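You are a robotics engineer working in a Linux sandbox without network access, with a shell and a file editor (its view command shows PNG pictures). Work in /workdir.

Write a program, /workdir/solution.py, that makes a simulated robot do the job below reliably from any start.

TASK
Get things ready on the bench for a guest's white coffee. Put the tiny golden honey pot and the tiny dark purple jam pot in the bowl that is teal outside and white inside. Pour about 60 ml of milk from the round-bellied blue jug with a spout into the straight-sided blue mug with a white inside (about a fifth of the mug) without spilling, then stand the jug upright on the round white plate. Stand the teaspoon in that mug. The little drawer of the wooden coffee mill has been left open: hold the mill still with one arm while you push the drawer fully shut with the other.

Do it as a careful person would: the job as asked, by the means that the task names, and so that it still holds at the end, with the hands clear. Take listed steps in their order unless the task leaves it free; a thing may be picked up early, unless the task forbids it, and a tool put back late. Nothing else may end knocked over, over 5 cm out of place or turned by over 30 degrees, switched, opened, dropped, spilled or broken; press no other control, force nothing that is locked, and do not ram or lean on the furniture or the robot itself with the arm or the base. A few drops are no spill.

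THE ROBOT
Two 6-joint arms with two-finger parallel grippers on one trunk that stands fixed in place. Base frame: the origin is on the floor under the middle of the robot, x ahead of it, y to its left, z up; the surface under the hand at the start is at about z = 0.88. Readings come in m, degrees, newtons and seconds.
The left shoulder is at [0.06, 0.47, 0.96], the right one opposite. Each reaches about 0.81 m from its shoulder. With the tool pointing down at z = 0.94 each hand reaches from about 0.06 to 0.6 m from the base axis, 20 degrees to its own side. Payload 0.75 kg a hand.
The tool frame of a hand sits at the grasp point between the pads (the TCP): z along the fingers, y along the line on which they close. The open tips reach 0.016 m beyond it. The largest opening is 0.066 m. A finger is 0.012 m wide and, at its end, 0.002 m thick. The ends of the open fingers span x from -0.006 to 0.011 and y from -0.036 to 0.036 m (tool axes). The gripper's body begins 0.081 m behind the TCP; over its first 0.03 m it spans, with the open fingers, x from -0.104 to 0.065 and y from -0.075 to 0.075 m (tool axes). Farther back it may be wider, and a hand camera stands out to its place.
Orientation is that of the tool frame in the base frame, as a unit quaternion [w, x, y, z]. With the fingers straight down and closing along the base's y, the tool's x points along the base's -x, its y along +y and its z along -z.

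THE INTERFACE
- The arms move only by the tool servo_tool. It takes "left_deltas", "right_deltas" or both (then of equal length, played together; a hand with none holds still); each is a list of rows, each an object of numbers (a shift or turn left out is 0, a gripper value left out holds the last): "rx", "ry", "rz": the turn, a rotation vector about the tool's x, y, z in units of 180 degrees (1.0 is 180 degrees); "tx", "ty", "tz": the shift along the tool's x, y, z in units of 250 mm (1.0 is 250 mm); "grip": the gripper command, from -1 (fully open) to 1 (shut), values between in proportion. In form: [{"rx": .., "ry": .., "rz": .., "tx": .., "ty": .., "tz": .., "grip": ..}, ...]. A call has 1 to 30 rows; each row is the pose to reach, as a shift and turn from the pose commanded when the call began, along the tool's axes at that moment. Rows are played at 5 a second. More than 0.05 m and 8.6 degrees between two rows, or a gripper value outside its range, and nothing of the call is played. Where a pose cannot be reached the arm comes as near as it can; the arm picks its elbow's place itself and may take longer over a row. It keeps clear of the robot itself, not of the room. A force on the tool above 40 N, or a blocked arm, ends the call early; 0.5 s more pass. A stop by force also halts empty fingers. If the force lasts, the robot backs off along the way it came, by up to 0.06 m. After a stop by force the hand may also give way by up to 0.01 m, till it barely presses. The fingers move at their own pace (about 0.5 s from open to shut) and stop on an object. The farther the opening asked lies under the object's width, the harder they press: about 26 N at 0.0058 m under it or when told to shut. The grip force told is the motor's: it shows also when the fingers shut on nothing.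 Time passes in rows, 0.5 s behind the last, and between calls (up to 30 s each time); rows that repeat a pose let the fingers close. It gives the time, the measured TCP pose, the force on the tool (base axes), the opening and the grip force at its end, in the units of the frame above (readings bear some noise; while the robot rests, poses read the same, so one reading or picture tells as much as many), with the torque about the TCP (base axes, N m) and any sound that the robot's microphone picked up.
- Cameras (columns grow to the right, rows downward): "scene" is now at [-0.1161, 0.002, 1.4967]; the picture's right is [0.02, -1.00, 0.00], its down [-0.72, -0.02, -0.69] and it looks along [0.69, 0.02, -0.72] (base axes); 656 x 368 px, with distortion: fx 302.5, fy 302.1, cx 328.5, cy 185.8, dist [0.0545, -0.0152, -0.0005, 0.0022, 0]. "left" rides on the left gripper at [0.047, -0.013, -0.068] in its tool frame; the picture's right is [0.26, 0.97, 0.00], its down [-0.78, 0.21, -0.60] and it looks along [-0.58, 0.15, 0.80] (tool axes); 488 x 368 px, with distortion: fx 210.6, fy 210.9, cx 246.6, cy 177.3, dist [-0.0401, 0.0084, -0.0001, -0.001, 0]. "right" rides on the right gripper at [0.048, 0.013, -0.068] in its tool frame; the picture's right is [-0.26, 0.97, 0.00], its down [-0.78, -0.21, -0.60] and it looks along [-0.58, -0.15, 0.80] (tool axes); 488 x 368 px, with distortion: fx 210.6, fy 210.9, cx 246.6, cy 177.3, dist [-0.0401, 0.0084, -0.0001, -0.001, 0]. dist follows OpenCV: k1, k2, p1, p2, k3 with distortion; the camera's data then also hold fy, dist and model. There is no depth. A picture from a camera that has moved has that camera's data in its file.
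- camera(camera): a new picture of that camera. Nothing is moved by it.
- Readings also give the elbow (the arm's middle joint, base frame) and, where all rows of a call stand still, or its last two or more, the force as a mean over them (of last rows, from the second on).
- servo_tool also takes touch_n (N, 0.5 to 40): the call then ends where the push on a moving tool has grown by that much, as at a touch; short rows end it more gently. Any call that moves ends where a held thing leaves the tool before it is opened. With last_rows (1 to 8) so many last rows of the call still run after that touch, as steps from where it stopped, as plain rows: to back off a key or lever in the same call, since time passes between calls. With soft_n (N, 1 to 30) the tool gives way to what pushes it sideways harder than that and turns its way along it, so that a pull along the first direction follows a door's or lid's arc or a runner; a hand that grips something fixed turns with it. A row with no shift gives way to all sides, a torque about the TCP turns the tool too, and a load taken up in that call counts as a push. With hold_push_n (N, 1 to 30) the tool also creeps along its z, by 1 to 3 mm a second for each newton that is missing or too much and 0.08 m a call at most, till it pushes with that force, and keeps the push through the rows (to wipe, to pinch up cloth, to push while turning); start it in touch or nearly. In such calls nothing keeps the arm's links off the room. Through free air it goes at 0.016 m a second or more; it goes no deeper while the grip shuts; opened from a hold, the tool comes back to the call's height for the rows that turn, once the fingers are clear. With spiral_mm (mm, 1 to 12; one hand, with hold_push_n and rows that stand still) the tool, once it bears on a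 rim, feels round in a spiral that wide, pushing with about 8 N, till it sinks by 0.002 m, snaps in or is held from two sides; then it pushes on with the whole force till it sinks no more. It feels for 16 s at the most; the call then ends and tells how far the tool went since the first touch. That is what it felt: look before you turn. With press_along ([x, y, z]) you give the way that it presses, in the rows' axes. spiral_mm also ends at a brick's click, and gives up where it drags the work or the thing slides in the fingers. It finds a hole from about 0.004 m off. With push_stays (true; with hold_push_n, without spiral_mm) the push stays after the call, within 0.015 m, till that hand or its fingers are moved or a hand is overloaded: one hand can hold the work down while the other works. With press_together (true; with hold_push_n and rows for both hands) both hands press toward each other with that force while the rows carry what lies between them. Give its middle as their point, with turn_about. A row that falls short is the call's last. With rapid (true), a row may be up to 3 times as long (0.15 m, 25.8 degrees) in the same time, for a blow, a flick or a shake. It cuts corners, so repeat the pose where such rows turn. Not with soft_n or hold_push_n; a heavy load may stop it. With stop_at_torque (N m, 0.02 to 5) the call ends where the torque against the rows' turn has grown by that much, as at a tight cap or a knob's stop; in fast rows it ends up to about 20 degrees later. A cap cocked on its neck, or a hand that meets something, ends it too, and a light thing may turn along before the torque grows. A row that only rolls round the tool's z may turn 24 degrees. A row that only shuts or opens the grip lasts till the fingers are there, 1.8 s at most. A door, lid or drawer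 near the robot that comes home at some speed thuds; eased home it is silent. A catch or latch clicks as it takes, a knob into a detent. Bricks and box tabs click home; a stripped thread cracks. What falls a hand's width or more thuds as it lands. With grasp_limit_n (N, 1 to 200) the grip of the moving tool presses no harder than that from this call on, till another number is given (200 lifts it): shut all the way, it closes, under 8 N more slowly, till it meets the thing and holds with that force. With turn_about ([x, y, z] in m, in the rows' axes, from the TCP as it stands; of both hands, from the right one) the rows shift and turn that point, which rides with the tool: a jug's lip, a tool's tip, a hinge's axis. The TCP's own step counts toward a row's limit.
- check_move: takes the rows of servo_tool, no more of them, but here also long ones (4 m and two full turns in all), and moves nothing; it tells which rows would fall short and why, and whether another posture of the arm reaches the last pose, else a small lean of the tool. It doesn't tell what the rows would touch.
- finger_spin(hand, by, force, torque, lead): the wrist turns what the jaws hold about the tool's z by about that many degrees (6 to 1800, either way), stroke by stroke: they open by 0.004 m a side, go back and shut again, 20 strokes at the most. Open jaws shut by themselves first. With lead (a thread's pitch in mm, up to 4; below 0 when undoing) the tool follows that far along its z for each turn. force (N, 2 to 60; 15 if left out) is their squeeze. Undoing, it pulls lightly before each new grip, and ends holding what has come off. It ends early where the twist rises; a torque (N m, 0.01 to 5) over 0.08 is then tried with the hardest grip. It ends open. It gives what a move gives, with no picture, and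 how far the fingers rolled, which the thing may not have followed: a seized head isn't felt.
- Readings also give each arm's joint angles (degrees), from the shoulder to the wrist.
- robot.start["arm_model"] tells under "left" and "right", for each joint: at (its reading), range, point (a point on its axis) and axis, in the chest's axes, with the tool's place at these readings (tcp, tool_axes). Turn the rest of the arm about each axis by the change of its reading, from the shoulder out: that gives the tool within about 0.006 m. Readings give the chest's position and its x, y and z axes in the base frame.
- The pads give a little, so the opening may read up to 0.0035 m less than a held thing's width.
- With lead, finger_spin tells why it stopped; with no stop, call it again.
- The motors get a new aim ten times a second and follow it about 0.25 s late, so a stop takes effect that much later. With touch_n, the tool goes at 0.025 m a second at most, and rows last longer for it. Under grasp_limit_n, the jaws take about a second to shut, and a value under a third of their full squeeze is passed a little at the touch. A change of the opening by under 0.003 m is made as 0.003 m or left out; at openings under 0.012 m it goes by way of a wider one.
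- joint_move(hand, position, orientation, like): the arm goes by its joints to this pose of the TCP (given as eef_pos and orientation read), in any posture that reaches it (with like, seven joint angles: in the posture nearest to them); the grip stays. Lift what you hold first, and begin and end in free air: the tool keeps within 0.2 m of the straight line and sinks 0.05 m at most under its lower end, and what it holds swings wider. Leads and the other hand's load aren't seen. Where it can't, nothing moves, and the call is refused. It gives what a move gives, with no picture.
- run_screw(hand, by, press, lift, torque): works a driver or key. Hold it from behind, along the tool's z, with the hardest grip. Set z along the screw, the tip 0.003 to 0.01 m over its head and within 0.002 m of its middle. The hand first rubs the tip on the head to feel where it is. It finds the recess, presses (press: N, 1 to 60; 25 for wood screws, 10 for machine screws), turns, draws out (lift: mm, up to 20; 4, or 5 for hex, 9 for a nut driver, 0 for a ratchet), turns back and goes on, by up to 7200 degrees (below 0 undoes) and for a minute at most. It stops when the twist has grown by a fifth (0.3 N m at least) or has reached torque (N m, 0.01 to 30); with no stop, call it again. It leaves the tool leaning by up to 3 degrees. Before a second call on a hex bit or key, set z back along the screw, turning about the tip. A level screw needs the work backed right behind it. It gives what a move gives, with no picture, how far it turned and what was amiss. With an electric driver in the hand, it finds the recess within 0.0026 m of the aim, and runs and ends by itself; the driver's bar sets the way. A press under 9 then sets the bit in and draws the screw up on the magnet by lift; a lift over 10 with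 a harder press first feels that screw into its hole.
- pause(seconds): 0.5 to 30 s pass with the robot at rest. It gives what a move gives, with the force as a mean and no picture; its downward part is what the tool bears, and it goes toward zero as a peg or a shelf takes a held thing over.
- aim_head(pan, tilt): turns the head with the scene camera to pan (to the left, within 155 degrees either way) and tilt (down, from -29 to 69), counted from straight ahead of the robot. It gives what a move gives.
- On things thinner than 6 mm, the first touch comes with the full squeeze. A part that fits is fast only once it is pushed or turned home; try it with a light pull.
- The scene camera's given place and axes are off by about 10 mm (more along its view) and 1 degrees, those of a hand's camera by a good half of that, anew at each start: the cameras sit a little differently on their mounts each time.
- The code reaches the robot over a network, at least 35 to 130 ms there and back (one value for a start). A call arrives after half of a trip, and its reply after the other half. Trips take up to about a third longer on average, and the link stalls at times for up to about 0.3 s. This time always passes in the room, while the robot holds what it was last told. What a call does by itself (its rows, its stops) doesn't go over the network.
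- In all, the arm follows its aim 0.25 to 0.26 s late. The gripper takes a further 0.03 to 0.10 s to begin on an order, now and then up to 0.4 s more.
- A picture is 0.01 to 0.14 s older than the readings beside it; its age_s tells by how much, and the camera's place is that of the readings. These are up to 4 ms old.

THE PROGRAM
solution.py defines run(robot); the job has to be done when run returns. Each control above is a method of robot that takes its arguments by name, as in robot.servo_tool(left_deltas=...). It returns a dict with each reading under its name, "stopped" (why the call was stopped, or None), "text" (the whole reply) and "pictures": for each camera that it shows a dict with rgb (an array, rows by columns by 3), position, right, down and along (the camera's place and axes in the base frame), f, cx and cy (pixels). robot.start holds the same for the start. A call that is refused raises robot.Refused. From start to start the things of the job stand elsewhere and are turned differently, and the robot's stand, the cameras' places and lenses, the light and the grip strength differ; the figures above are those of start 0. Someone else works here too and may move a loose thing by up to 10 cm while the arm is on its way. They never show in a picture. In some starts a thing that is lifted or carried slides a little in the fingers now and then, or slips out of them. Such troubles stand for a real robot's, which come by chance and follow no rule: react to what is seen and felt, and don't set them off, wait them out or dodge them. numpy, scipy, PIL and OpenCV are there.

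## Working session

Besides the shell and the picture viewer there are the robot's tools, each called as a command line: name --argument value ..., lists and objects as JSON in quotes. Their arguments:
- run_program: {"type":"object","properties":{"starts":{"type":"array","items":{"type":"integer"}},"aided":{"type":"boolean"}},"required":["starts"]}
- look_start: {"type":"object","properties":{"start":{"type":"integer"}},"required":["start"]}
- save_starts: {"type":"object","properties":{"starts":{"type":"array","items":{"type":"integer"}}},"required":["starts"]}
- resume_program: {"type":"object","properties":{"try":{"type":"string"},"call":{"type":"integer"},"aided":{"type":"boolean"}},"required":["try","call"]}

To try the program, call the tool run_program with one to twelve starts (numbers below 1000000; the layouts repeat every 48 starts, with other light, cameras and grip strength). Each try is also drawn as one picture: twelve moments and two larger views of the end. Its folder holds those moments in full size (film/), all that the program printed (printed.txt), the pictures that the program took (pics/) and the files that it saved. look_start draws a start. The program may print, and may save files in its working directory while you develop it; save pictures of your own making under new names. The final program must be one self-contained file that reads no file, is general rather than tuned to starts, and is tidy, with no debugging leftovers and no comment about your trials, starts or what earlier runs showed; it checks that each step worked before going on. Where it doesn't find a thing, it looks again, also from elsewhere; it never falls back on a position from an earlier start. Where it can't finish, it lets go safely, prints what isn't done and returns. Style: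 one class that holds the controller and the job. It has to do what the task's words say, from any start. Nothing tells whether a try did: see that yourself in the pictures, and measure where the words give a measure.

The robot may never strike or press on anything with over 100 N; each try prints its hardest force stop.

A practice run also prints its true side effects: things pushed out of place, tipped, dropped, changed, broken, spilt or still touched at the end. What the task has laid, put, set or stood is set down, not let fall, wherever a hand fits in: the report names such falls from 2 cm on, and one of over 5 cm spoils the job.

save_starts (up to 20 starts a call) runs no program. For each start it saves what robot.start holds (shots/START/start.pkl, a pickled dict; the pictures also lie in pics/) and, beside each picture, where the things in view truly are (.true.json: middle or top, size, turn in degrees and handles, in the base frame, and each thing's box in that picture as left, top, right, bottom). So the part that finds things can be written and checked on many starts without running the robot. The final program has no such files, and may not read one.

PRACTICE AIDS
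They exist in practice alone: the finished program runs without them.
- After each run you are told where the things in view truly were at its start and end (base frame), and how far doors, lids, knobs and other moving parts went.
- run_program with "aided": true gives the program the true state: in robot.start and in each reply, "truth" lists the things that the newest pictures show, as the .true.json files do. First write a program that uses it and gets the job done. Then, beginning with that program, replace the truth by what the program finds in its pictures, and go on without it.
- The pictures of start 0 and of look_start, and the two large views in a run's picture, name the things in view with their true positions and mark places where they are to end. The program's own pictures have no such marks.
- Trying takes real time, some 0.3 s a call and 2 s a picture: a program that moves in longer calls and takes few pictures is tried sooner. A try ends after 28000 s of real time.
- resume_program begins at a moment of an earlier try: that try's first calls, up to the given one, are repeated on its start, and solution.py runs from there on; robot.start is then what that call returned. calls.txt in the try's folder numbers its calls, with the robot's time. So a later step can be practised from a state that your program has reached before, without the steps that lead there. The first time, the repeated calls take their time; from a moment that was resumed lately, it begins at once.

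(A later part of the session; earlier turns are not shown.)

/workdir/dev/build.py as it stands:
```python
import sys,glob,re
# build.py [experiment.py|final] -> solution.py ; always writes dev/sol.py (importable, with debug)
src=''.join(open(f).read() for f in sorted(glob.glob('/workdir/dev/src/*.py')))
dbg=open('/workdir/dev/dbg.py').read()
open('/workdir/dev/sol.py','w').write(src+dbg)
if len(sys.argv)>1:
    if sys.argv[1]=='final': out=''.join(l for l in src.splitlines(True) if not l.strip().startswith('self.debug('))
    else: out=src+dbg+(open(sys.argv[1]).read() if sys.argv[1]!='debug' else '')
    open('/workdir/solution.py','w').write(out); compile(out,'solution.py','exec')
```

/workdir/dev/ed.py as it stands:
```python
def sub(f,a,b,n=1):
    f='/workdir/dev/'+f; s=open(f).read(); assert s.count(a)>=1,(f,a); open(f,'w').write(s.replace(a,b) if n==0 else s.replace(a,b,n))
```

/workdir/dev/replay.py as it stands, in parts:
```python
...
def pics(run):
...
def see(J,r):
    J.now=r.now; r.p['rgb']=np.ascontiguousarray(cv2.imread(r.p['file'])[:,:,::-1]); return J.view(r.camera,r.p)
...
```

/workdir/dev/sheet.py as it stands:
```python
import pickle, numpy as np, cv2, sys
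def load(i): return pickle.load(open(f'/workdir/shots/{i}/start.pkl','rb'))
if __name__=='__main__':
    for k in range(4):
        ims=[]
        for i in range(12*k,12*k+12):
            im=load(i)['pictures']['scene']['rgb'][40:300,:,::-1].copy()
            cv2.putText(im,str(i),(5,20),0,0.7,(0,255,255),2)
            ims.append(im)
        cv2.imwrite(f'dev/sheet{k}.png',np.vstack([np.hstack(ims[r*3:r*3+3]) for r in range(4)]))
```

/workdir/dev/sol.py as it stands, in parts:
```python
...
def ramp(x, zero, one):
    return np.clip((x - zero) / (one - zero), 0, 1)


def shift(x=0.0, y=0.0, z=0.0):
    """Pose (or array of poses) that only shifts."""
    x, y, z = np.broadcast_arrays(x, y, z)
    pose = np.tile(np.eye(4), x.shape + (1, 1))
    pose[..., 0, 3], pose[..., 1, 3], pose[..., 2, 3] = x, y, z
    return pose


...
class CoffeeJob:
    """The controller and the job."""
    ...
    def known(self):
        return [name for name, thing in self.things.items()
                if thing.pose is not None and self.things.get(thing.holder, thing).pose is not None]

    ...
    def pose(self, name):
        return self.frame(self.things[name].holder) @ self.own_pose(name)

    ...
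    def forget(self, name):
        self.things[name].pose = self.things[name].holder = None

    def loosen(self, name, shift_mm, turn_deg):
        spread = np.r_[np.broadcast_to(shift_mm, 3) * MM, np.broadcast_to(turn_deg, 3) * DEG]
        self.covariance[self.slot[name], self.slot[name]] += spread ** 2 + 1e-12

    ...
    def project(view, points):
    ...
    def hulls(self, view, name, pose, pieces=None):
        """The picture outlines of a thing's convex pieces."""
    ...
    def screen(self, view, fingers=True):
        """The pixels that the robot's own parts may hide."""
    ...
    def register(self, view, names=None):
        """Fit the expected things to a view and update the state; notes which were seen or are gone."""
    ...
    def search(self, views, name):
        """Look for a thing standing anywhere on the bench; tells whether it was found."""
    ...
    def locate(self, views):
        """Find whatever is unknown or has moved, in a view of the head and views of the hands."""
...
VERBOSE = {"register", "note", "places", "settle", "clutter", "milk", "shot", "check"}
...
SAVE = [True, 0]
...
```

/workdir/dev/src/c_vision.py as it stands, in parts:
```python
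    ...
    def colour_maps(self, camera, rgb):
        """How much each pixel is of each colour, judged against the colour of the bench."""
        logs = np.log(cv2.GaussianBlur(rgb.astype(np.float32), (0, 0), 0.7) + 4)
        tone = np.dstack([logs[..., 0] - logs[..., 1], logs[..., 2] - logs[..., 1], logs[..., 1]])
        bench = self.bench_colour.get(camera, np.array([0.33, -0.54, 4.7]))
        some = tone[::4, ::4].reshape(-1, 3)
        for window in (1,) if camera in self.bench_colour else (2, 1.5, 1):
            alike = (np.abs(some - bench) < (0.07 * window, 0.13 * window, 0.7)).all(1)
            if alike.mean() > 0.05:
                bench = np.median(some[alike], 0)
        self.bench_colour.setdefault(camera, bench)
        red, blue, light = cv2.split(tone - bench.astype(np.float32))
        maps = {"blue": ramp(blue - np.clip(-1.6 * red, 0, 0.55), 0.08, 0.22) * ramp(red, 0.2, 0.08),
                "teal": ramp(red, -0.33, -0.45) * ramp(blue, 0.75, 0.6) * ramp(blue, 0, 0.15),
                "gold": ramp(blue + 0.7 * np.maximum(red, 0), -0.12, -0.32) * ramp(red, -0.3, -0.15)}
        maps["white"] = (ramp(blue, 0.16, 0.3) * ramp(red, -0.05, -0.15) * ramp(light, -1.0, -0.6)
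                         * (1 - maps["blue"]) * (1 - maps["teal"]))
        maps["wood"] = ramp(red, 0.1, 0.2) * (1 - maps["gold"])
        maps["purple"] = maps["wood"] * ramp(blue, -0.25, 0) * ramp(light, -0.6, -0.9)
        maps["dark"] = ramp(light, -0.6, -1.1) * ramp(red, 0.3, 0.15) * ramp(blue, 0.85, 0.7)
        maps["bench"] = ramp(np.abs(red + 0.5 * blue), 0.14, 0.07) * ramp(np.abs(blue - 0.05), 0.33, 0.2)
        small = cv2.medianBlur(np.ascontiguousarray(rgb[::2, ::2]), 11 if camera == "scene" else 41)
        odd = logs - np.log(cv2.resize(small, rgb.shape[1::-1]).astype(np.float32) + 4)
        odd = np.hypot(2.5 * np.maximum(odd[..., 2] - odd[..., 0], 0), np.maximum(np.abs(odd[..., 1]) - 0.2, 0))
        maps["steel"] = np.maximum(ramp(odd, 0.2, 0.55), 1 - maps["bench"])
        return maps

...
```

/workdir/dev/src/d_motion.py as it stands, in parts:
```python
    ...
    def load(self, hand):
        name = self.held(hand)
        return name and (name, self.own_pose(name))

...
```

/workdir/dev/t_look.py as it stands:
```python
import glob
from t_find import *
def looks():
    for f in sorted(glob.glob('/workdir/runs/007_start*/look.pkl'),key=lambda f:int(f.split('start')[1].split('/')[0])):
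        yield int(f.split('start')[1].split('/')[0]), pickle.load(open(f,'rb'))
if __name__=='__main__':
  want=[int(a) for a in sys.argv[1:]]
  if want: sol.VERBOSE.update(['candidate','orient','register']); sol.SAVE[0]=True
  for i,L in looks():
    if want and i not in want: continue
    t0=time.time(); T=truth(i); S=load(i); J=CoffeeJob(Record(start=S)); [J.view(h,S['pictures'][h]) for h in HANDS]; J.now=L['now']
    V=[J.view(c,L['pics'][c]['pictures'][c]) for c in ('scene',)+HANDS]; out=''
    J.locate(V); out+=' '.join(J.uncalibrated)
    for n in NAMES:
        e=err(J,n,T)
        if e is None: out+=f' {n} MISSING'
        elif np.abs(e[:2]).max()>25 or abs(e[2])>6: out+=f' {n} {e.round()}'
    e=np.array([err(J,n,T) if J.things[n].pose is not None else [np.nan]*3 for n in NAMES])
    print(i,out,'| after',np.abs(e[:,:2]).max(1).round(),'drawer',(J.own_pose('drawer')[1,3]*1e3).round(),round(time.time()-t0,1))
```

View /tmp/a.png

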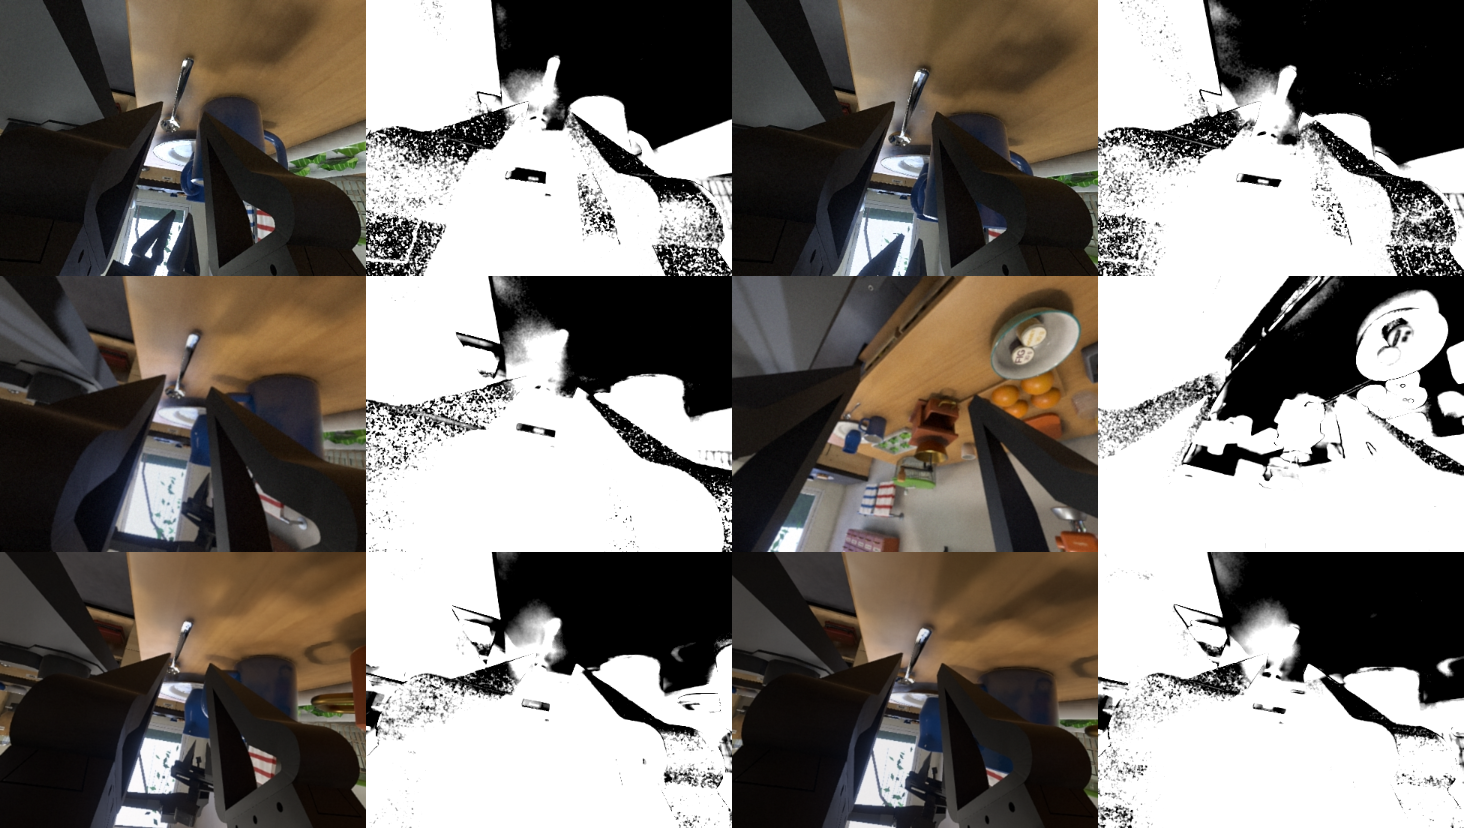

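```bash
cd /workdir/dev; cat t_find.py | head -60; cat > t_sp.py <<'E'
# collects the spoon's near views of earlier runs with a state, for scoring colour maps
from replay import *
import pickle,copy,sol
sol.SAVE[0]=False; sol.VERBOSE.clear()
out=[]
for d in sorted(glob.glob('/workdir/runs/01[3-6]_start*')):
    run=os.path.basename(d); log=open(d+'/log.txt').read()
    m=re.search(r't=(\S+) STEP stand the teaspoon',log)
    if not m: continue
    t0=float(m[1]); g=re.search(r't=(\S+) gripped spoon',log); t1=float(g[1]) if g else t0+60
    S,res=pics(run); J=CoffeeJob(Record(start=S))
    J.locate([see(J,r) for r in res[:3]])
    if 'spoon' not in J.known(): print(run,'no spoon'); continue
    for n in ('honey','jam','jug'): J.forget(n)
    k=0
    for r in res:
        if t0+.5<r.t<t1 and r.camera!='scene' and r.now[r.camera+'_width']<.04 and k<4:
            k+=1; out.append((run,r,copy.deepcopy(J.__dict__|{'robot':None,'now':None})))
    print(run,k,flush=True)
for o in out: o[1].p.pop('rgb',None); o[1].now={k:v for k,v in o[1].now.items() if k!='pictures'}
pickle.dump(out,open('spoonviews.pkl','wb'))
E
OMP_NUM_THREADS=1 python3 t_sp.py
```

```text
import sol,sys,json,time
from sol import *
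from sheet import load
from shapes0 import NAMES
sol.SAVE[0]=False; sol.VERBOSE.clear()
def truth(i):
    T={}
    for c in['scene','left','right']:
        for t in json.load(open(f'/workdir/shots/{i}/pics/000_{c}.true.json'))['things']:
            if 'centre' in t: T[t['name']]=t
            elif t['name']=='bowl': T.setdefault('teal breakfast bowl',dict(centre=t['top'],yaw=0))
            elif t['name']=='plate': T.setdefault('plate',dict(centre=t['top'],yaw=0))
    return T
def truepose(n,T):
    t=T[NAMES[n]]; a=t['yaw']*DEG; off={'jug':-.0184,'mug':-.019,'spoon':.0465}.get(n,0)
    return shift(t['centre'][0]+off*np.cos(a),t['centre'][1]+off*np.sin(a),.88)@turn('z',a)
def err(J,n,T):
    if J.things[n].pose is None: return None
    a,b=J.pose(n),truepose(n,T); return np.r_[(a-b)[:2,3]*1e3,((heading_of(a)-heading_of(b))/DEG+180)%360-180 if J.things[n].turns>1 else 0]
if __name__=='__main__':
  if len(sys.argv)>1: sol.VERBOSE.update(['spot','candidate','orient','register']); sol.SAVE[0]=True
  E=[];t0=time.time()
  for i in [int(a) for a in sys.argv[1:]] or range(60):
    s=load(i); J=CoffeeJob(Record(start=s)); T=truth(i)
    J.locate([J.view(c,s['pictures'][c]) for c in ('scene',)+HANDS]); out=' '.join(J.uncalibrated)
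    for n in NAMES:
        e=err(J,n,T)
        if e is None: out+=f' {n} MISSING'
        elif np.abs(e[:2]).max()>35 or abs(e[2])>10: out+=f' {n} {e.round()}'
    e=np.array([err(J,n,T) if J.things[n].pose is not None else [np.nan]*3 for n in NAMES]); E.append(e)
    if out or np.nanmax(np.abs(e-np.nanmedian(e,0))[:,:2])>12: print(i,out,'| after',np.abs(e[:,:2]).max(1).round())
  print(list(NAMES),'\n',np.nanmedian(np.abs(E),0).round(1).T,time.time()-t0)
013_start0 3
013_start23 3
013_start29 3
013_start37 4
016_start103 3
016_start106 4
016_start66 3
016_start71 3
016_start85 4
016_start90 4
016_start95 3
016_start99 3
```

```bash
cd /workdir/dev; cat > t_sp2.py <<'E'
from replay import *
import pickle,copy,sol
sol.SAVE[0]=False; sol.VERBOSE.clear()
V=pickle.load(open('spoonviews.pkl','rb')); ims=[]; sc=[]
for run,r,D in V:
    J=CoffeeJob(Record(start={})); J.__dict__.update(copy.deepcopy(D)); J.uncalibrated=set()
    got={}
    def dbg(self,kind,*a):
        if kind=='spot' and a[1]=='spoon': got['s']=a[2:]
    CoffeeJob.debug=dbg
    v=see(J,r); J.loosen('spoon',(6,6,0),(0,0,2)); J.register(v,['spoon'])
    s=got.get('s'); sc.append((s[1] if s else 0,v.seen.get('spoon',0)))
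    c=J.project(v,(J.pose('spoon')@shift(x=-.06))[None,:3,3])[0]; S=240
    M=np.c_[np.eye(2),S/2-c]
    im=cv2.warpAffine(v.lens['rgb'][:,:,::-1],M,(S//1,S)); mp=cv2.cvtColor(np.uint8(cv2.warpAffine(v.maps['steel']*~J.screen(v),M,(S,S))*255),cv2.COLOR_GRAY2BGR)
    for h in J.hulls(v,'spoon',J.pose('spoon')): cv2.polylines(mp,[np.int32(h.pixels-c+S/2)],True,(0,200,0),1)
    cv2.putText(mp,f'{run[9:]} {sc[-1][0]:.2f} {sc[-1][1]:.2f}',(42,14),0,.45,(0,0,255)); ims.append(np.hstack([im[:,40:200],mp[:,40:200]]))
print(np.array(sc).T.round(2)); print(np.mean(sc,0))
sel=ims[::2][:20] if len(sys.argv)<2 else [ims[int(a)] for a in sys.argv[1:]]
sel+= [sel[0]*0]*(-len(sel)%5)
cv2.imwrite('/tmp/a.png',np.vstack([np.hstack(sel[i:i+5]) for i in range(0,len(sel),5)]))
E
OMP_NUM_THREADS=1 python3 t_sp2.py
```

```text
[[0.53 0.43 0.28 0.52 0.44 0.29 0.52 0.44 0.42 0.31 0.29 0.2  0.37 0.1  0.12 0.12 0.22 0.2  0.2  0.25 0.37 0.31 0.31 0.67 0.61 0.47 0.36 0.32 0.14 0.5  0.25 0.28 0.17 0.22 0.62 0.48 0.29 0.46 0.36
  0.27]
 [0.66 0.65 0.   0.78 0.75 0.   0.65 0.58 0.55 0.   0.   0.   0.   0.   0.   0.   0.   0.   0.   0.   0.   0.   0.   0.91 0.83 0.78 0.   0.   0.   0.8  0.   0.   0.   0.   0.7  0.57 0.   0.69 0.
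  0.  ]]
[0.34275    0.24766207]
```

View /tmp/a.png

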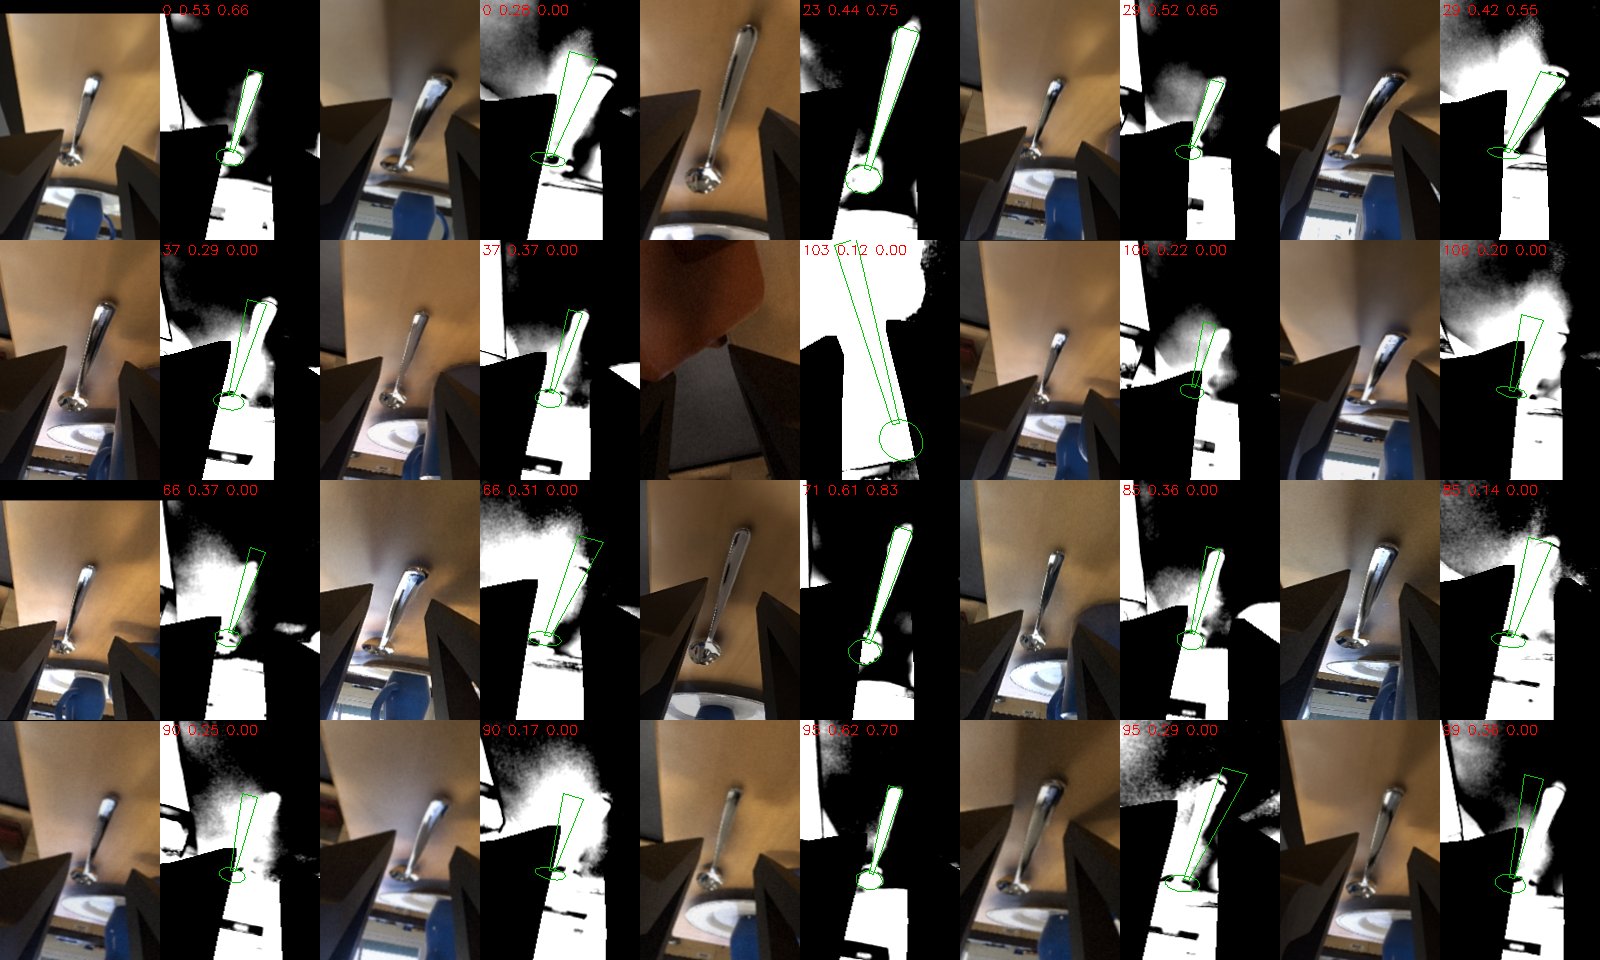

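```bash
cd /workdir/dev; cp -r src src_old_016; python3 - <<'E'
from ed import sub
sub('src/c_vision.py','''        maps["steel"] = np.maximum(ramp(odd, 0.2, 0.55), 1 - maps["bench"])
''','''        sharp = np.hypot(*np.gradient(cv2.GaussianBlur(logs, (0, 0), 0.8), axis=(0, 1))).max(2)
        sharp = cv2.morphologyEx(ramp(sharp, 0.03, 0.07), cv2.MORPH_CLOSE, cv2.getStructuringElement(cv2.MORPH_ELLIPSE, (13, 13)))
        maps["steel"] = np.maximum(ramp(odd, 0.2, 0.55), 1 - maps["bench"]) * sharp
''')
E
python3 build.py; OMP_NUM_THREADS=1 python3 t_sp2.py
```

```text
[[0.61 0.58 0.5  0.52 0.44 0.34 0.63 0.62 0.66 0.52 0.49 0.5  0.54 0.2  0.21 0.2  0.47 0.41 0.47 0.5  0.58 0.6  0.64 0.67 0.61 0.49 0.57 0.51 0.47 0.62 0.38 0.45 0.43 0.44 0.63 0.57 0.49 0.53 0.42
  0.43]
 [0.68 0.76 0.74 0.83 0.74 0.   0.67 0.74 0.83 0.67 0.64 0.62 0.74 0.   0.   0.   0.71 0.57 0.68 0.78 0.74 0.66 0.73 0.91 0.84 0.79 0.71 0.56 0.54 0.84 0.55 0.56 0.43 0.62 0.66 0.65 0.64 0.72 0.59
  0.75]]
[0.4985     0.62216752]
```

View /tmp/a.png

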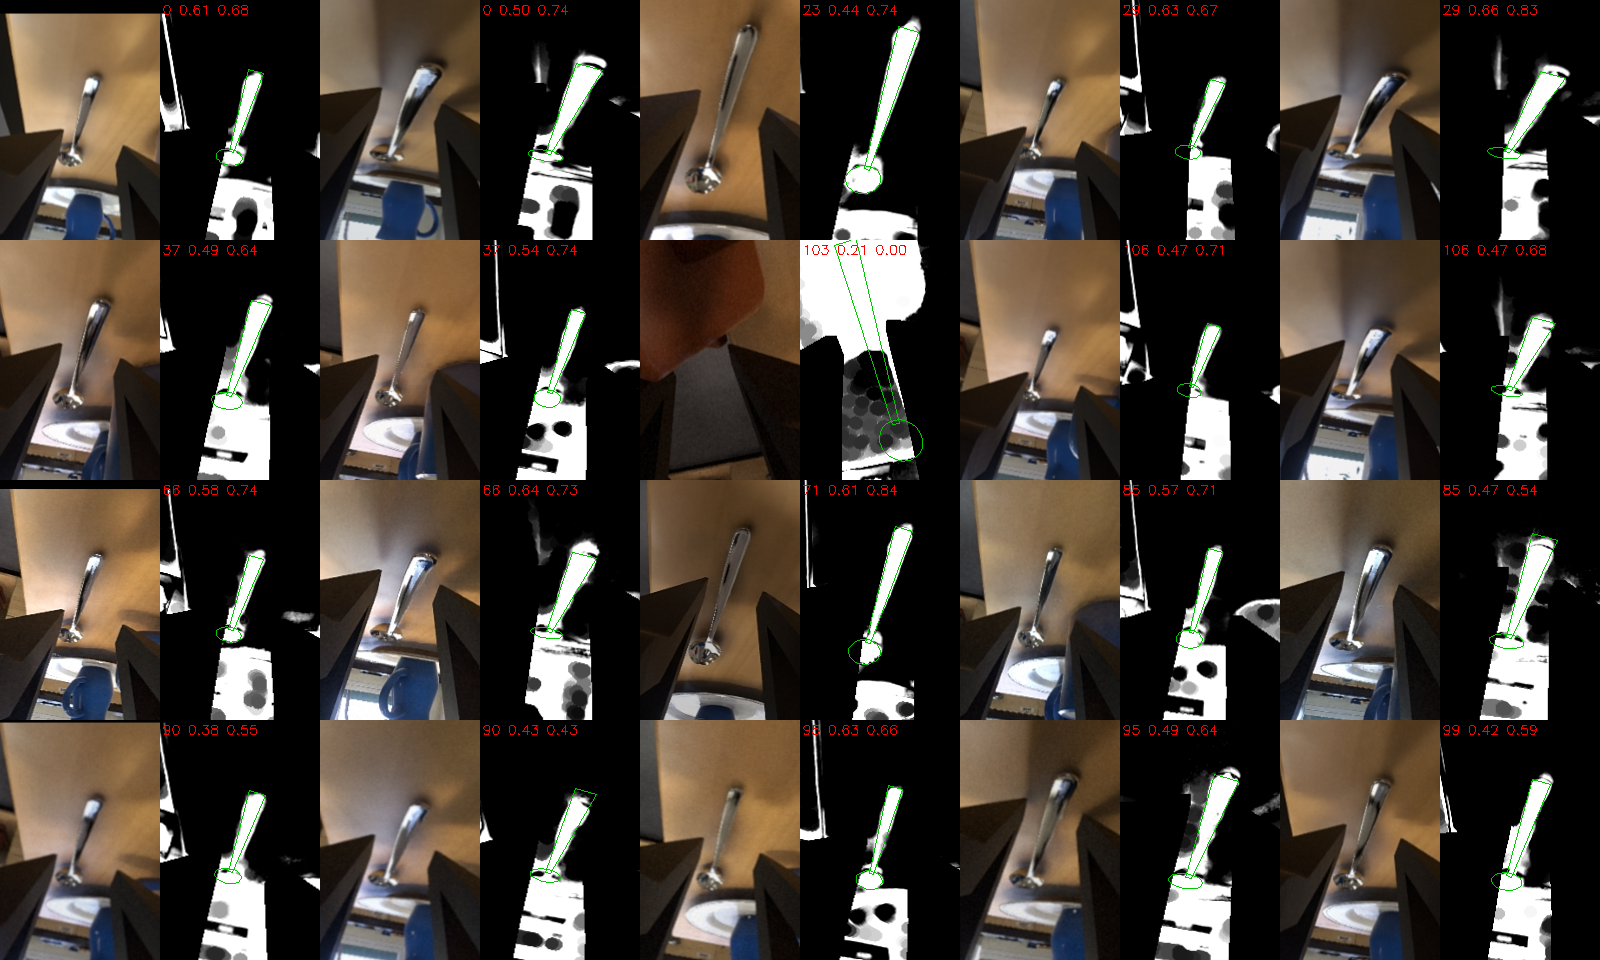

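```bash
cd /workdir/dev; export OMP_NUM_THREADS=1; python3 - <<'E'
from ed import sub
sub('src/c_vision.py','''1 - maps["bench"]) * sharp
''','''1 - maps["bench"]) * cv2.erode(sharp, None)
''')
E
python3 build.py; python3 t_sp2.py; timeout 560 python3 t_find.py 2>&1 | tail -30
```

```text
[[0.64 0.59 0.49 0.52 0.44 0.34 0.67 0.62 0.68 0.57 0.51 0.54 0.58 0.21 0.22 0.2  0.55 0.43 0.49 0.55 0.67 0.6  0.65 0.68 0.6  0.49 0.61 0.55 0.55 0.65 0.43 0.47 0.46 0.48 0.64 0.57 0.5  0.55 0.42
  0.42]
 [0.67 0.73 0.69 0.85 0.75 0.   0.61 0.67 0.89 0.72 0.72 0.58 0.75 0.   0.   0.   0.75 0.67 0.68 0.81 0.78 0.65 0.81 0.91 0.82 0.79 0.75 0.67 0.56 0.79 0.64 0.57 0.46 0.63 0.68 0.65 0.66 0.77 0.64
  0.77]]
[0.52075    0.63854934]
7  spoon [-63.  36.  -5.] | after [ 6.  6.  6.  8.  8.  7.  9. 63.]
12  mug [  1.  -1. -56.] | after [1. 1. 4. 2. 3. 2. 1. 1.]
22  mug [ -6.  -3. -21.] | after [ 7.  6. 11.  4. 10. 10.  8.  6.]
23  | after [ 6. 11.  9. 17.  5. 10. 14. 12.]
27  mug [   0.   -3. -176.] | after [4. 3. 4. 3. 3. 2. 1. 2.]
29  mug [ -2.   9. -28.] mill [  -5.   12. -179.] | after [10.  9. 12. 11.  9. 11. 12.  8.]
30  mill [   2.    6. -179.] | after [2. 4. 4. 8. 2. 3. 6. 5.]
32  spoon [  -1.   -5. -176.] | after [6. 5. 7. 4. 6. 6. 5. 5.]
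36  mill [ -4.  -9. 179.] | after [ 5.  8. 10. 10.  7.  9.  9.  8.]
43  mug [ 5. -3. 44.] | after [7. 5. 8. 4. 6. 6. 7. 5.]
48  mill [  0.   1. 180.] | after [1. 1. 1. 0. 1. 0. 1. 1.]
53  mill [ -1.  -7. 179.] | after [5. 8. 8. 7. 7. 7. 7. 7.]
55  mill [  -2.    7. -179.] | after [4. 5. 4. 6. 6. 5. 7. 5.]
['jug', 'mug', 'bowl', 'plate', 'honey', 'jam', 'mill', 'spoon'] 
 [[3.2 3.8 4.6 3.4 4.2 4.1 3.3 3.3]
 [2.  3.1 4.1 2.4 2.7 3.1 3.5 2.4]
 [0.8 0.8 0.  0.  0.  0.  0.6 0.6]] 257.70784521102905
```

```bash
cd /workdir/dev; export OMP_NUM_THREADS=1; cat t_first.py; cat build.py; timeout 500 python3 t_first.py 2>&1 | tail -40
```

```text
# first survey on all recorded lookout views
from replay import *
from t_look import looks
def sets():
    f='/workdir/dev/first.pkl'
    D=pickle.load(open(f,'rb')) if os.path.exists(f) else {}
    n=len(D)
    if not D:
        for i,L in looks(): D[f'007_start{i}']=(load(i),[Record(camera=c,p=L['pics'][c]['pictures'][c],now=L['now']) for c in ('scene',)+HANDS])
    for d in sorted(glob.glob('/workdir/runs/*')):
        run=os.path.basename(d); i=int(run.split('start')[1])
        if run in D or int(run[:3])<9 or not os.path.exists(d+'/log.txt') or not os.path.exists(d+'/pics/000_left.json'): continue
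        try:
            S,R=pics(run); R=R[:3]; assert [r.camera for r in R]==['scene','left','right']
        except Exception as e: print('skip',run,repr(e)); continue
        for r in R: r.p['rgb']=np.ascontiguousarray(cv2.imread(r.p['file'])[:,:,::-1])
        D[run]=(S,R)
    if len(D)>n: pickle.dump(D,open(f,'wb'))
    return D
if __name__=='__main__':
  want=[a for a in sys.argv[1:] if '_' in a]; part=[int(a) for a in sys.argv[1:] if '_' not in a]
  if want: sol.VERBOSE.update(['candidate','spot','register','drawer','orient']); sol.SAVE[0]=True
  for k,(run,(S,R)) in enumerate(sets().items()):
    if want and run not in want or part and k%2!=part[0]: continue
    t0=time.time(); T=truth(int(run.split('start')[1])%48); J=fresh(S); J.now=R[-1].now
    V=[J.view(r.camera,r.p) for r in R]; J.locate(V); out=' '.join(J.uncalibrated)
    for n in NAMES:
        e=err(J,n,T)
        if e is None: out+=f' {n} MISSING'
        elif np.abs(e[:2]).max()>25 or abs(e[2])>6: out+=f' {n} {e.round()}'
    e=np.array([err(J,n,T) if J.things[n].pose is not None else [np.nan]*3 for n in NAMES])
    S2=[np.mean(list(J.register(v).seen.values()) or [0]).round(2) for v in V]
    print(run,out,'| err',np.nanmax(np.abs(e[:,:2])).round(),'gap',(J.drawer_gap()*1e3).round(),'seen',*S2,round(time.time()-t0,1),flush=True)
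import sys,glob,re
# build.py [experiment.py|final] -> solution.py ; always writes dev/sol.py (importable, with debug)
src=''.join(open(f).read() for f in sorted(glob.glob('/workdir/dev/src/*.py')))
dbg=open('/workdir/dev/dbg.py').read()
open('/workdir/dev/sol.py','w').write(src+dbg)
if len(sys.argv)>1:
    if sys.argv[1]=='final': out=''.join(l for l in src.splitlines(True) if not l.strip().startswith('self.debug('))
    else: out=src+dbg+(open(sys.argv[1]).read() if sys.argv[1]!='debug' else '')
    open('/workdir/solution.py','w').write(out); compile(out,'solution.py','exec')
007_start30  | err 6.0 gap 58.0 seen 0.86 0.87 0.85 4.8
007_start37  | err 8.0 gap 60.0 seen 0.89 0.91 0.87 4.9
007_start38  | err 8.0 gap 59.0 seen 0.91 0.87 0.79 5.0
007_start42  | err 9.0 gap 59.0 seen 0.87 0.8 0.86 4.9
007_start47  | err 17.0 gap 59.0 seen 0.84 0.85 0.8 5.0
007_start54  | err 8.0 gap 58.0 seen 0.89 0.86 0.74 4.9
007_start55  | err 7.0 gap 54.0 seen 0.84 0.88 0.75 5.1
007_start58  | err 11.0 gap 59.0 seen 0.84 0.89 0.78 5.0
009_start13  | err 4.0 gap 58.0 seen 0.85 0.83 0.92 5.2
009_start17  | err 5.0 gap 59.0 seen 0.91 0.83 0.86 5.0
009_start19  | err 9.0 gap 60.0 seen 0.89 0.88 0.89 5.0
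009_start32  | err 5.0 gap 59.0 seen 0.9 0.83 0.91 5.1
010_start1  | err 6.0 gap 58.0 seen 0.9 0.84 0.85 5.0
010_start13  | err 5.0 gap 58.0 seen 0.86 0.83 0.86 4.8
010_start19  | err 9.0 gap 60.0 seen 0.88 0.87 0.86 4.6
010_start35  | err 2.0 gap 60.0 seen 0.88 0.89 0.92 4.7
011_start1  | err 6.0 gap 58.0 seen 0.86 0.83 0.87 4.8
011_start13  | err 5.0 gap 58.0 seen 0.87 0.85 0.89 5.0
011_start19  | err 8.0 gap 60.0 seen 0.91 0.86 0.87 4.9
011_start35  | err 2.0 gap 60.0 seen 0.88 0.89 0.92 5.2
012_start1  | err 6.0 gap 58.0 seen 0.9 0.83 0.88 5.3
012_start13  | err 4.0 gap 58.0 seen 0.86 0.84 0.89 5.1
012_start18  | err 9.0 gap 61.0 seen 0.91 0.78 0.91 5.4
012_start35  | err 2.0 gap 60.0 seen 0.88 0.89 0.92 5.2
013_start0  | err 4.0 gap 60.0 seen 0.91 0.86 0.87 5.3
013_start23  | err 10.0 gap 59.0 seen 0.88 0.84 0.86 5.4
013_start29  | err 9.0 gap 61.0 seen 0.87 0.82 0.85 5.2
013_start37  | err 9.0 gap 58.0 seen 0.89 0.83 0.86 5.3
014_start0  | err 4.0 gap 60.0 seen 0.92 0.88 0.89 5.1
014_start23  | err 10.0 gap 59.0 seen 0.89 0.84 0.9 5.0
014_start42  | err 5.0 gap 60.0 seen 0.9 0.79 0.86 4.8
014_start47  | err 15.0 gap 59.0 seen 0.87 0.82 0.85 4.8
016_start103  honey MISSING | err 7.0 gap 59.0 seen 0.86 0.73 0.74 4.8
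016_start106  | err 6.0 gap 59.0 seen 0.85 0.82 0.86 4.9
016_start66  | err 13.0 gap 62.0 seen 0.89 0.83 0.88 5.0
016_start71  | err 10.0 gap 59.0 seen 0.91 0.86 0.88 5.2
016_start85  | err 4.0 gap 60.0 seen 0.89 0.84 0.89 5.0
016_start90  | err 10.0 gap 58.0 seen 0.9 0.79 0.78 4.6
016_start95  | err 4.0 gap 58.0 seen 0.88 0.82 0.88 4.8
016_start99  | err 5.0 gap 60.0 seen 0.87 0.8 0.88 4.9
```

```bash
cd /workdir; grep -n "STEP stand the teaspoon" -A150 runs/016_start66/log.txt | grep -v "settle" | cut -c1-230 | grep -v "^[0-9]*-  \[" | head -90; ls runs/016_start66/film
```

```text
213: t=157.8 STEP stand the teaspoon in the mug
215- t=157.8 choose spoon left 0.0375 [ 0.64  0.   -0.77] [-0.77  0.   -0.64]
216-      #133 servo l n=13 t=161.6 p=[0.4173, -0.0081, 0.9473] w=0.026 g=0.1 F=[-8.0, 10.5, 1.9] q=[45, 32, 74, 35, 49, -60] 
219-      #135 servo l n=2 t=162.7 p=[0.4152, -0.0294, 0.9201] w=0.026 g=0.0 F=[-13.4, 14.3, 0.9] q=[46, 37, 70, 36, 48, -61] 
220-      #136 servo l n=1 t=163.5 p=[0.4165, -0.0301, 0.9202] w=0.026 g=0.0 F=[-16.9, 16.1, -1.1] q=[46, 37, 70, 36, 48, -61] 
223-      #138 servo l n=2 t=164.5 p=[0.4158, -0.0479, 0.8976] w=0.026 g=0.1 F=[-13.6, 16.9, 0.8] q=[48, 42, 66, 35, 47, -60] 
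227-      #140 servo l n=1 t=165.6 p=[0.4164, -0.0488, 0.8971] w=0.0077 g=26.5 F=[-13.3, 16.5, 1.3] q=[48, 42, 66, 35, 47, -59] 
228- t=165.6 gripped spoon 0.0077 26.5
229-      #141 servo l n=3 t=166.8 p=[0.4151, -0.0489, 0.9234] w=0.0077 g=27.1 F=[-0.2, 0.6, -9.2] q=[48, 40, 64, 33, 50, -56] 
231-      #143 servo l n=30 t=173.5 p=[0.4769, -0.078, 1.105] w=0.0077 g=27.2 F=[-12.2, 20.5, -5.1] q=[58, 33, 57, -41, 31, -147] 
232-      #144 servo l n=1 t=174.3 p=[0.4805, -0.0811, 1.1042] w=0.0077 g=26.3 F=[-12.6, 20.3, -3.7] q=[58, 34, 56, -40, 30, -150] 
235-      #146 servo l n=1 t=175.2 p=[0.4854, -0.0724, 1.1011] w=0.0077 g=27.1 F=[13.6, -23.8, 3.6] q=[56, 32, 60, -41, 25, -148] 
237-      #147 servo l n=8 t=177.8 p=[0.4848, -0.0728, 1.0108] w=0.0 g=21.4 F=[0.0, -1.5, 0.7] q=[56, 35, 72, -74, 16, -112] stopped in row 8 (left hand): the held thing left the tool; the commanded pose is now the measured one st
238-      #148 joint l n=0 t=178.6 p=[0.4853, -0.0729, 1.0082] w=0.0 g=21.2 F=[-0.5, 0.5, 5.5] q=[56, 35, 72, -75, 16, -111] 
239- t=178.6 TROUBLE the left arm was stopped: stopped in row 8 (left hand): the held thing left the tool; the commanded pose is now the measured one
240-      #149 servo l n=1 t=180.0 p=[0.485, -0.0731, 1.0075] w=0.0201 g=0.0 F=[-1.6, 3.6, -0.5] q=[56, 36, 72, -75, 16, -111] 
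241-      #150 servo l n=7 t=182.0 p=[0.4358, -0.0316, 1.034] w=0.0201 g=0.0 F=[10.7, -15.8, -5.8] q=[58, 22, 89, -88, 17, -96] 
242-      #151 servo l n=25 t=187.6 p=[0.2736, 0.3543, 1.1739] w=0.0201 g=0.0 F=[9.8, -3.7, 9.1] q=[19, -28, 96, 11, 97, -38] 
244-      #152 servo l n=1 t=188.8 p=[0.2721, 0.3546, 1.1734] w=0.0654 g=0.1 F=[4.9, -3.9, 2.2] q=[19, -28, 96, 11, 98, -38] 
245-      #153 servo r n=13 t=191.9 p=[0.2719, -0.3744, 1.1611] w=0.0301 g=0.2 F=[7.9, 4.8, 6.5] q=[23, -28, 98, 2, 99, -38] 
247-      #154 servo r n=1 t=192.9 p=[0.2711, -0.3747, 1.161] w=0.066 g=0.1 F=[5.3, 3.6, 3.5] q=[23, -28, 98, 2, 99, -38] 
258-  places plate=[ 493. -290.]/0 bowl=[469. 447.]/0 mug=[531. -69.]/-180 jug=[ 496. -289.]/135 mill=[600. 122.]/-89 drawer=[541. 121.]/-89 honey=[484. 460.]/15 jam=[454. 432.]/-20 spoon=[ 568. -168.]/2
259- t=192.9 choose spoon right -0.9732 [ 0.77  0.   -0.64] [-0.64  0.   -0.77]
260- t=192.9 TROUBLE no hand has room to move the spoon
262- t=192.9 choose spoon right -0.9732 [ 0.77  0.   -0.64] [-0.64  0.   -0.77]
263- t=192.9 TROUBLE no hand has room to move the spoon
265- t=192.9 choose spoon right -0.9732 [ 0.77  0.   -0.64] [-0.64  0.   -0.77]
266- t=192.9 TROUBLE no hand has room to move the spoon
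268- t=192.9 choose spoon right -0.9732 [ 0.77  0.   -0.64] [-0.64  0.   -0.77]
269- t=192.9 TROUBLE no hand has room to move the spoon
270- t=192.9 STEP shut the mill's drawer
281-  places plate=[ 493. -290.]/0 bowl=[469. 447.]/0 mug=[531. -69.]/-179 jug=[ 496. -289.]/135 mill=[600. 122.]/-89 drawer=[542. 121.]/-89 honey=[484. 460.]/15 jam=[454. 432.]/-20 spoon=[ 568. -168.]/2
282- t=192.9 mill plan 0.0249 left [[0.417, 0.374, -0.828], [0.008, -0.053, 0.167]] 0.029 [120.  70. 225.   0.]
283-      #164 servo l n=10 t=201.2 p=[0.5235, 0.1265, 1.1037] w=0.0335 g=0.1 F=[-18.5, 12.9, -10.1] q=[34, 22, 57, 7, 66, -44] 
286-      #166 servo l n=1 t=202.1 p=[0.5231, 0.1293, 1.0964] w=0.0335 g=0.0 F=[3.8, -3.1, 5.3] q=[34, 23, 58, 8, 67, -45] 
287-      #167 servo l n=1 t=202.9 p=[0.5224, 0.1298, 1.0997] w=0.0335 g=0.1 F=[-1.4, -0.3, -9.1] q=[34, 23, 57, 8, 68, -45] 
288-      #168 servo l n=1 t=203.7 p=[0.5231, 0.1303, 1.1015] w=0.0335 g=0.0 F=[1.1, -0.4, -6.1] q=[34, 23, 57, 8, 67, -45] 
290-      #169 servo l n=3 t=204.8 p=[0.5347, 0.1148, 1.0731] w=0.0335 g=0.1 F=[-12.0, 9.8, -2.6] q=[34, 26, 57, 8, 64, -45] 
293-      #171 servo l n=2 t=206.0 p=[0.5447, 0.1013, 1.0471] w=0.0335 g=0.0 F=[-17.7, 12.5, -6.3] q=[35, 29, 57, 8, 60, -45] 
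297-      #173 servo l n=1 t=207.2 p=[0.5462, 0.1007, 1.0474] w=0.0031 g=26.7 F=[-19.8, 14.2, -1.7] q=[35, 30, 56, 8, 60, -46] 
298- t=207.2 gripped mill 0.0031 26.7
300-      #175 servo r n=19 t=211.7 p=[0.4405, 0.1024, 0.9733] w=0.0 g=20.9 F=[-10.2, -16.7, 2.8] q=[66, 42, 72, -100, 35, -32] 
301-      #176 servo r n=1 t=212.4 p=[0.432, 0.1086, 0.9715] w=0.0 g=21.1 F=[-2.1, -1.2, -8.0] q=[67, 42, 71, -98, 34, -32] 
302-      #177 servo r n=1 t=213.2 p=[0.4286, 0.1106, 0.9814] w=0.0 g=20.9 F=[10.6, 20.9, -4.8] q=[67, 42, 71, -100, 35, -32] 
305-      #179 servo r n=3 t=214.5 p=[0.4398, 0.1091, 0.9549] w=0.0 g=20.8 F=[-9.2, -17.1, 3.9] q=[66, 44, 71, -102, 34, -29] 
306-      #180 servo r n=1 t=215.3 p=[0.441, 0.1112, 0.9552] w=0.0 g=21.5 F=[-9.9, -16.7, 2.7] q=[66, 45, 70, -103, 33, -29] 
309-      #182 servo r n=1 t=216.3 p=[0.441, 0.0996, 0.9536] w=0.0 g=21.9 F=[8.2, 18.4, -7.1] q=[63, 41, 77, -114, 28, -19] 
312-      #184 servo r n=6 t=218.2 p=[0.4615, 0.1028, 0.9532] w=0.0 g=21.7 F=[-11.3, -15.8, 3.6] q=[61, 43, 73, -111, 24, -24] 
314- t=218.2 pushed 0.045 given -0.0007 ahead 0.0474 z 0.063
315-      #186 servo r n=3 t=219.5 p=[0.4795, 0.1012, 0.9506] w=0.0 g=21.5 F=[-12.3, -15.2, 3.8] q=[60, 45, 69, -108, 23, -28] 
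317- t=219.5 pushed 0.028 given -0.0008 ahead 0.0312 z 0.0598
318-      #188 servo r n=7 t=221.6 p=[0.4894, 0.1013, 0.9509] w=0.0 g=20.9 F=[-13.1, -17.2, 3.9] q=[59, 46, 67, -105, 22, -31] 
320- t=221.6 pushed 0.019 given -0.0007 ahead 0.0215 z 0.0616
321-      #190 servo r n=6 t=223.5 p=[0.498, 0.1014, 0.9494] w=0.0 g=20.8 F=[-13.0, -16.3, 4.1] q=[58, 47, 65, -104, 22, -32] 
323- t=223.5 pushed 0.012 given -0.0003 ahead 0.0133 z 0.061
324-      #192 servo r n=6 t=225.4 p=[0.5041, 0.1012, 0.9488] w=0.0 g=21.0 F=[-12.8, -14.3, 5.7] q=[58, 48, 63, -101, 21, -36] 
326- t=225.4 pushed 0.006 given -0.0006 ahead 0.0075 z 0.0606
327-      #194 servo r n=2 t=226.6 p=[0.507, 0.102, 0.9481] w=0.0 g=20.9 F=[-12.2, -15.0, 5.3] q=[58, 49, 63, -100, 21, -37] 
329- t=226.6 pushed 0.003 given -0.0008 ahead 0.0047 z 0.0599
330-      #196 servo r n=3 t=227.9 p=[0.5098, 0.1019, 0.949] w=0.0 g=21.4 F=[-12.8, -15.9, 5.7] q=[57, 49, 62, -99, 20, -38] 
332- t=227.9 pushed 0.0 given -0.0008 ahead 0.0016 z 0.0609
333-      #198 servo r n=2 t=229.0 p=[0.5111, 0.1032, 0.9481] w=0.0 g=21.4 F=[-13.5, -15.1, 5.9] q=[57, 50, 61, -98, 21, -39] 
335- t=229.0 pushed -0.0025 given -0.0008 ahead 0.0003 z 0.0598
336-      #200 servo r n=2 t=230.1 p=[0.5113, 0.1053, 0.9461] w=0.0 g=21.0 F=[-15.7, -17.6, 5.7] q=[57, 50, 61, -98, 20, -39] 
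338- t=230.1 pushed -0.005 given -0.0004 ahead 0.0003 z 0.0586
339-      #202 servo r n=6 t=232.0 p=[0.5114, 0.1071, 0.946] w=0.0 g=21.0 F=[-15.9, -16.7, 7.2] q=[57, 50, 60, -96, 20, -41] 
341- t=232.0 pushed -0.008 given -0.0002 ahead -0.0003 z 0.0593
342-      #204 servo r n=3 t=233.3 p=[0.5128, 0.1012, 0.9558] w=0.0 g=20.9 F=[11.3, 18.4, -9.1] q=[57, 49, 61, -95, 20, -43] 
343-      #205 servo r n=2 t=234.3 p=[0.4905, 0.1008, 0.9657] w=0.0 g=20.8 F=[12.1, 18.3, -7.0] q=[59, 45, 66, -99, 22, -38] 
344-      #207 servo l n=1 t=235.8 p=[0.5475, 0.1002, 1.0474] w=0.0341 g=0.1 F=[0.7, -0.5, 1.0] q=[35, 30, 56, 8, 60, -45] 
345-      #208 servo l n=7 t=237.8 p=[0.5225, 0.129, 1.1084] w=0.0341 g=0.1 F=[18.0, -13.5, 5.4] q=[34, 22, 57, 8, 66, -45] 
346-      #209 servo l n=10 t=240.3 p=[0.2745, 0.3535, 1.1765] w=0.0341 g=0.0 F=[9.3, -5.2, 8.0] q=[20, -28, 95, 11, 98, -38] 
348-      #210 servo l n=1 t=241.3 p=[0.2732, 0.3542, 1.1758] w=0.066 g=0.1 F=[9.5, -5.2, 9.9] q=[20, -28, 96, 11, 98, -38] 
349-      #211 servo r n=19 t=245.7 p=[0.2691, -0.3795, 1.1608] w=0.0 g=21.0 F=[0.8, 1.7, -8.9] q=[23, -29, 98, 1, 99, -38] 
351-      #212 servo r n=1 t=246.8 p=[0.2687, -0.3799, 1.1616] w=0.066 g=0.1 F=[2.1, 3.5, -1.8] q=[23, -29, 98, 1, 99, -38] 
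362-  places plate=[ 494. -290.]/0 bowl=[469. 447.]/0 mug=[531. -69.]/-180 jug=[ 496. -289.]/135 mill=[597. 131.]/-77 drawer=[594. 130.]/-77 honey=[484. 460.]/15 jam=[454. 432.]/-20 spoon=[ 568. -168.]/2
363- t=246.8 drawer gap 0.003
00_0s.png
01_26s.png
02_42s.png
03_62s.png
04_86s.png
05_103s.png
06_130s.png
07_154s.png
08_188s.png
09_196s.png
10_218s.png
11_247s.png
```

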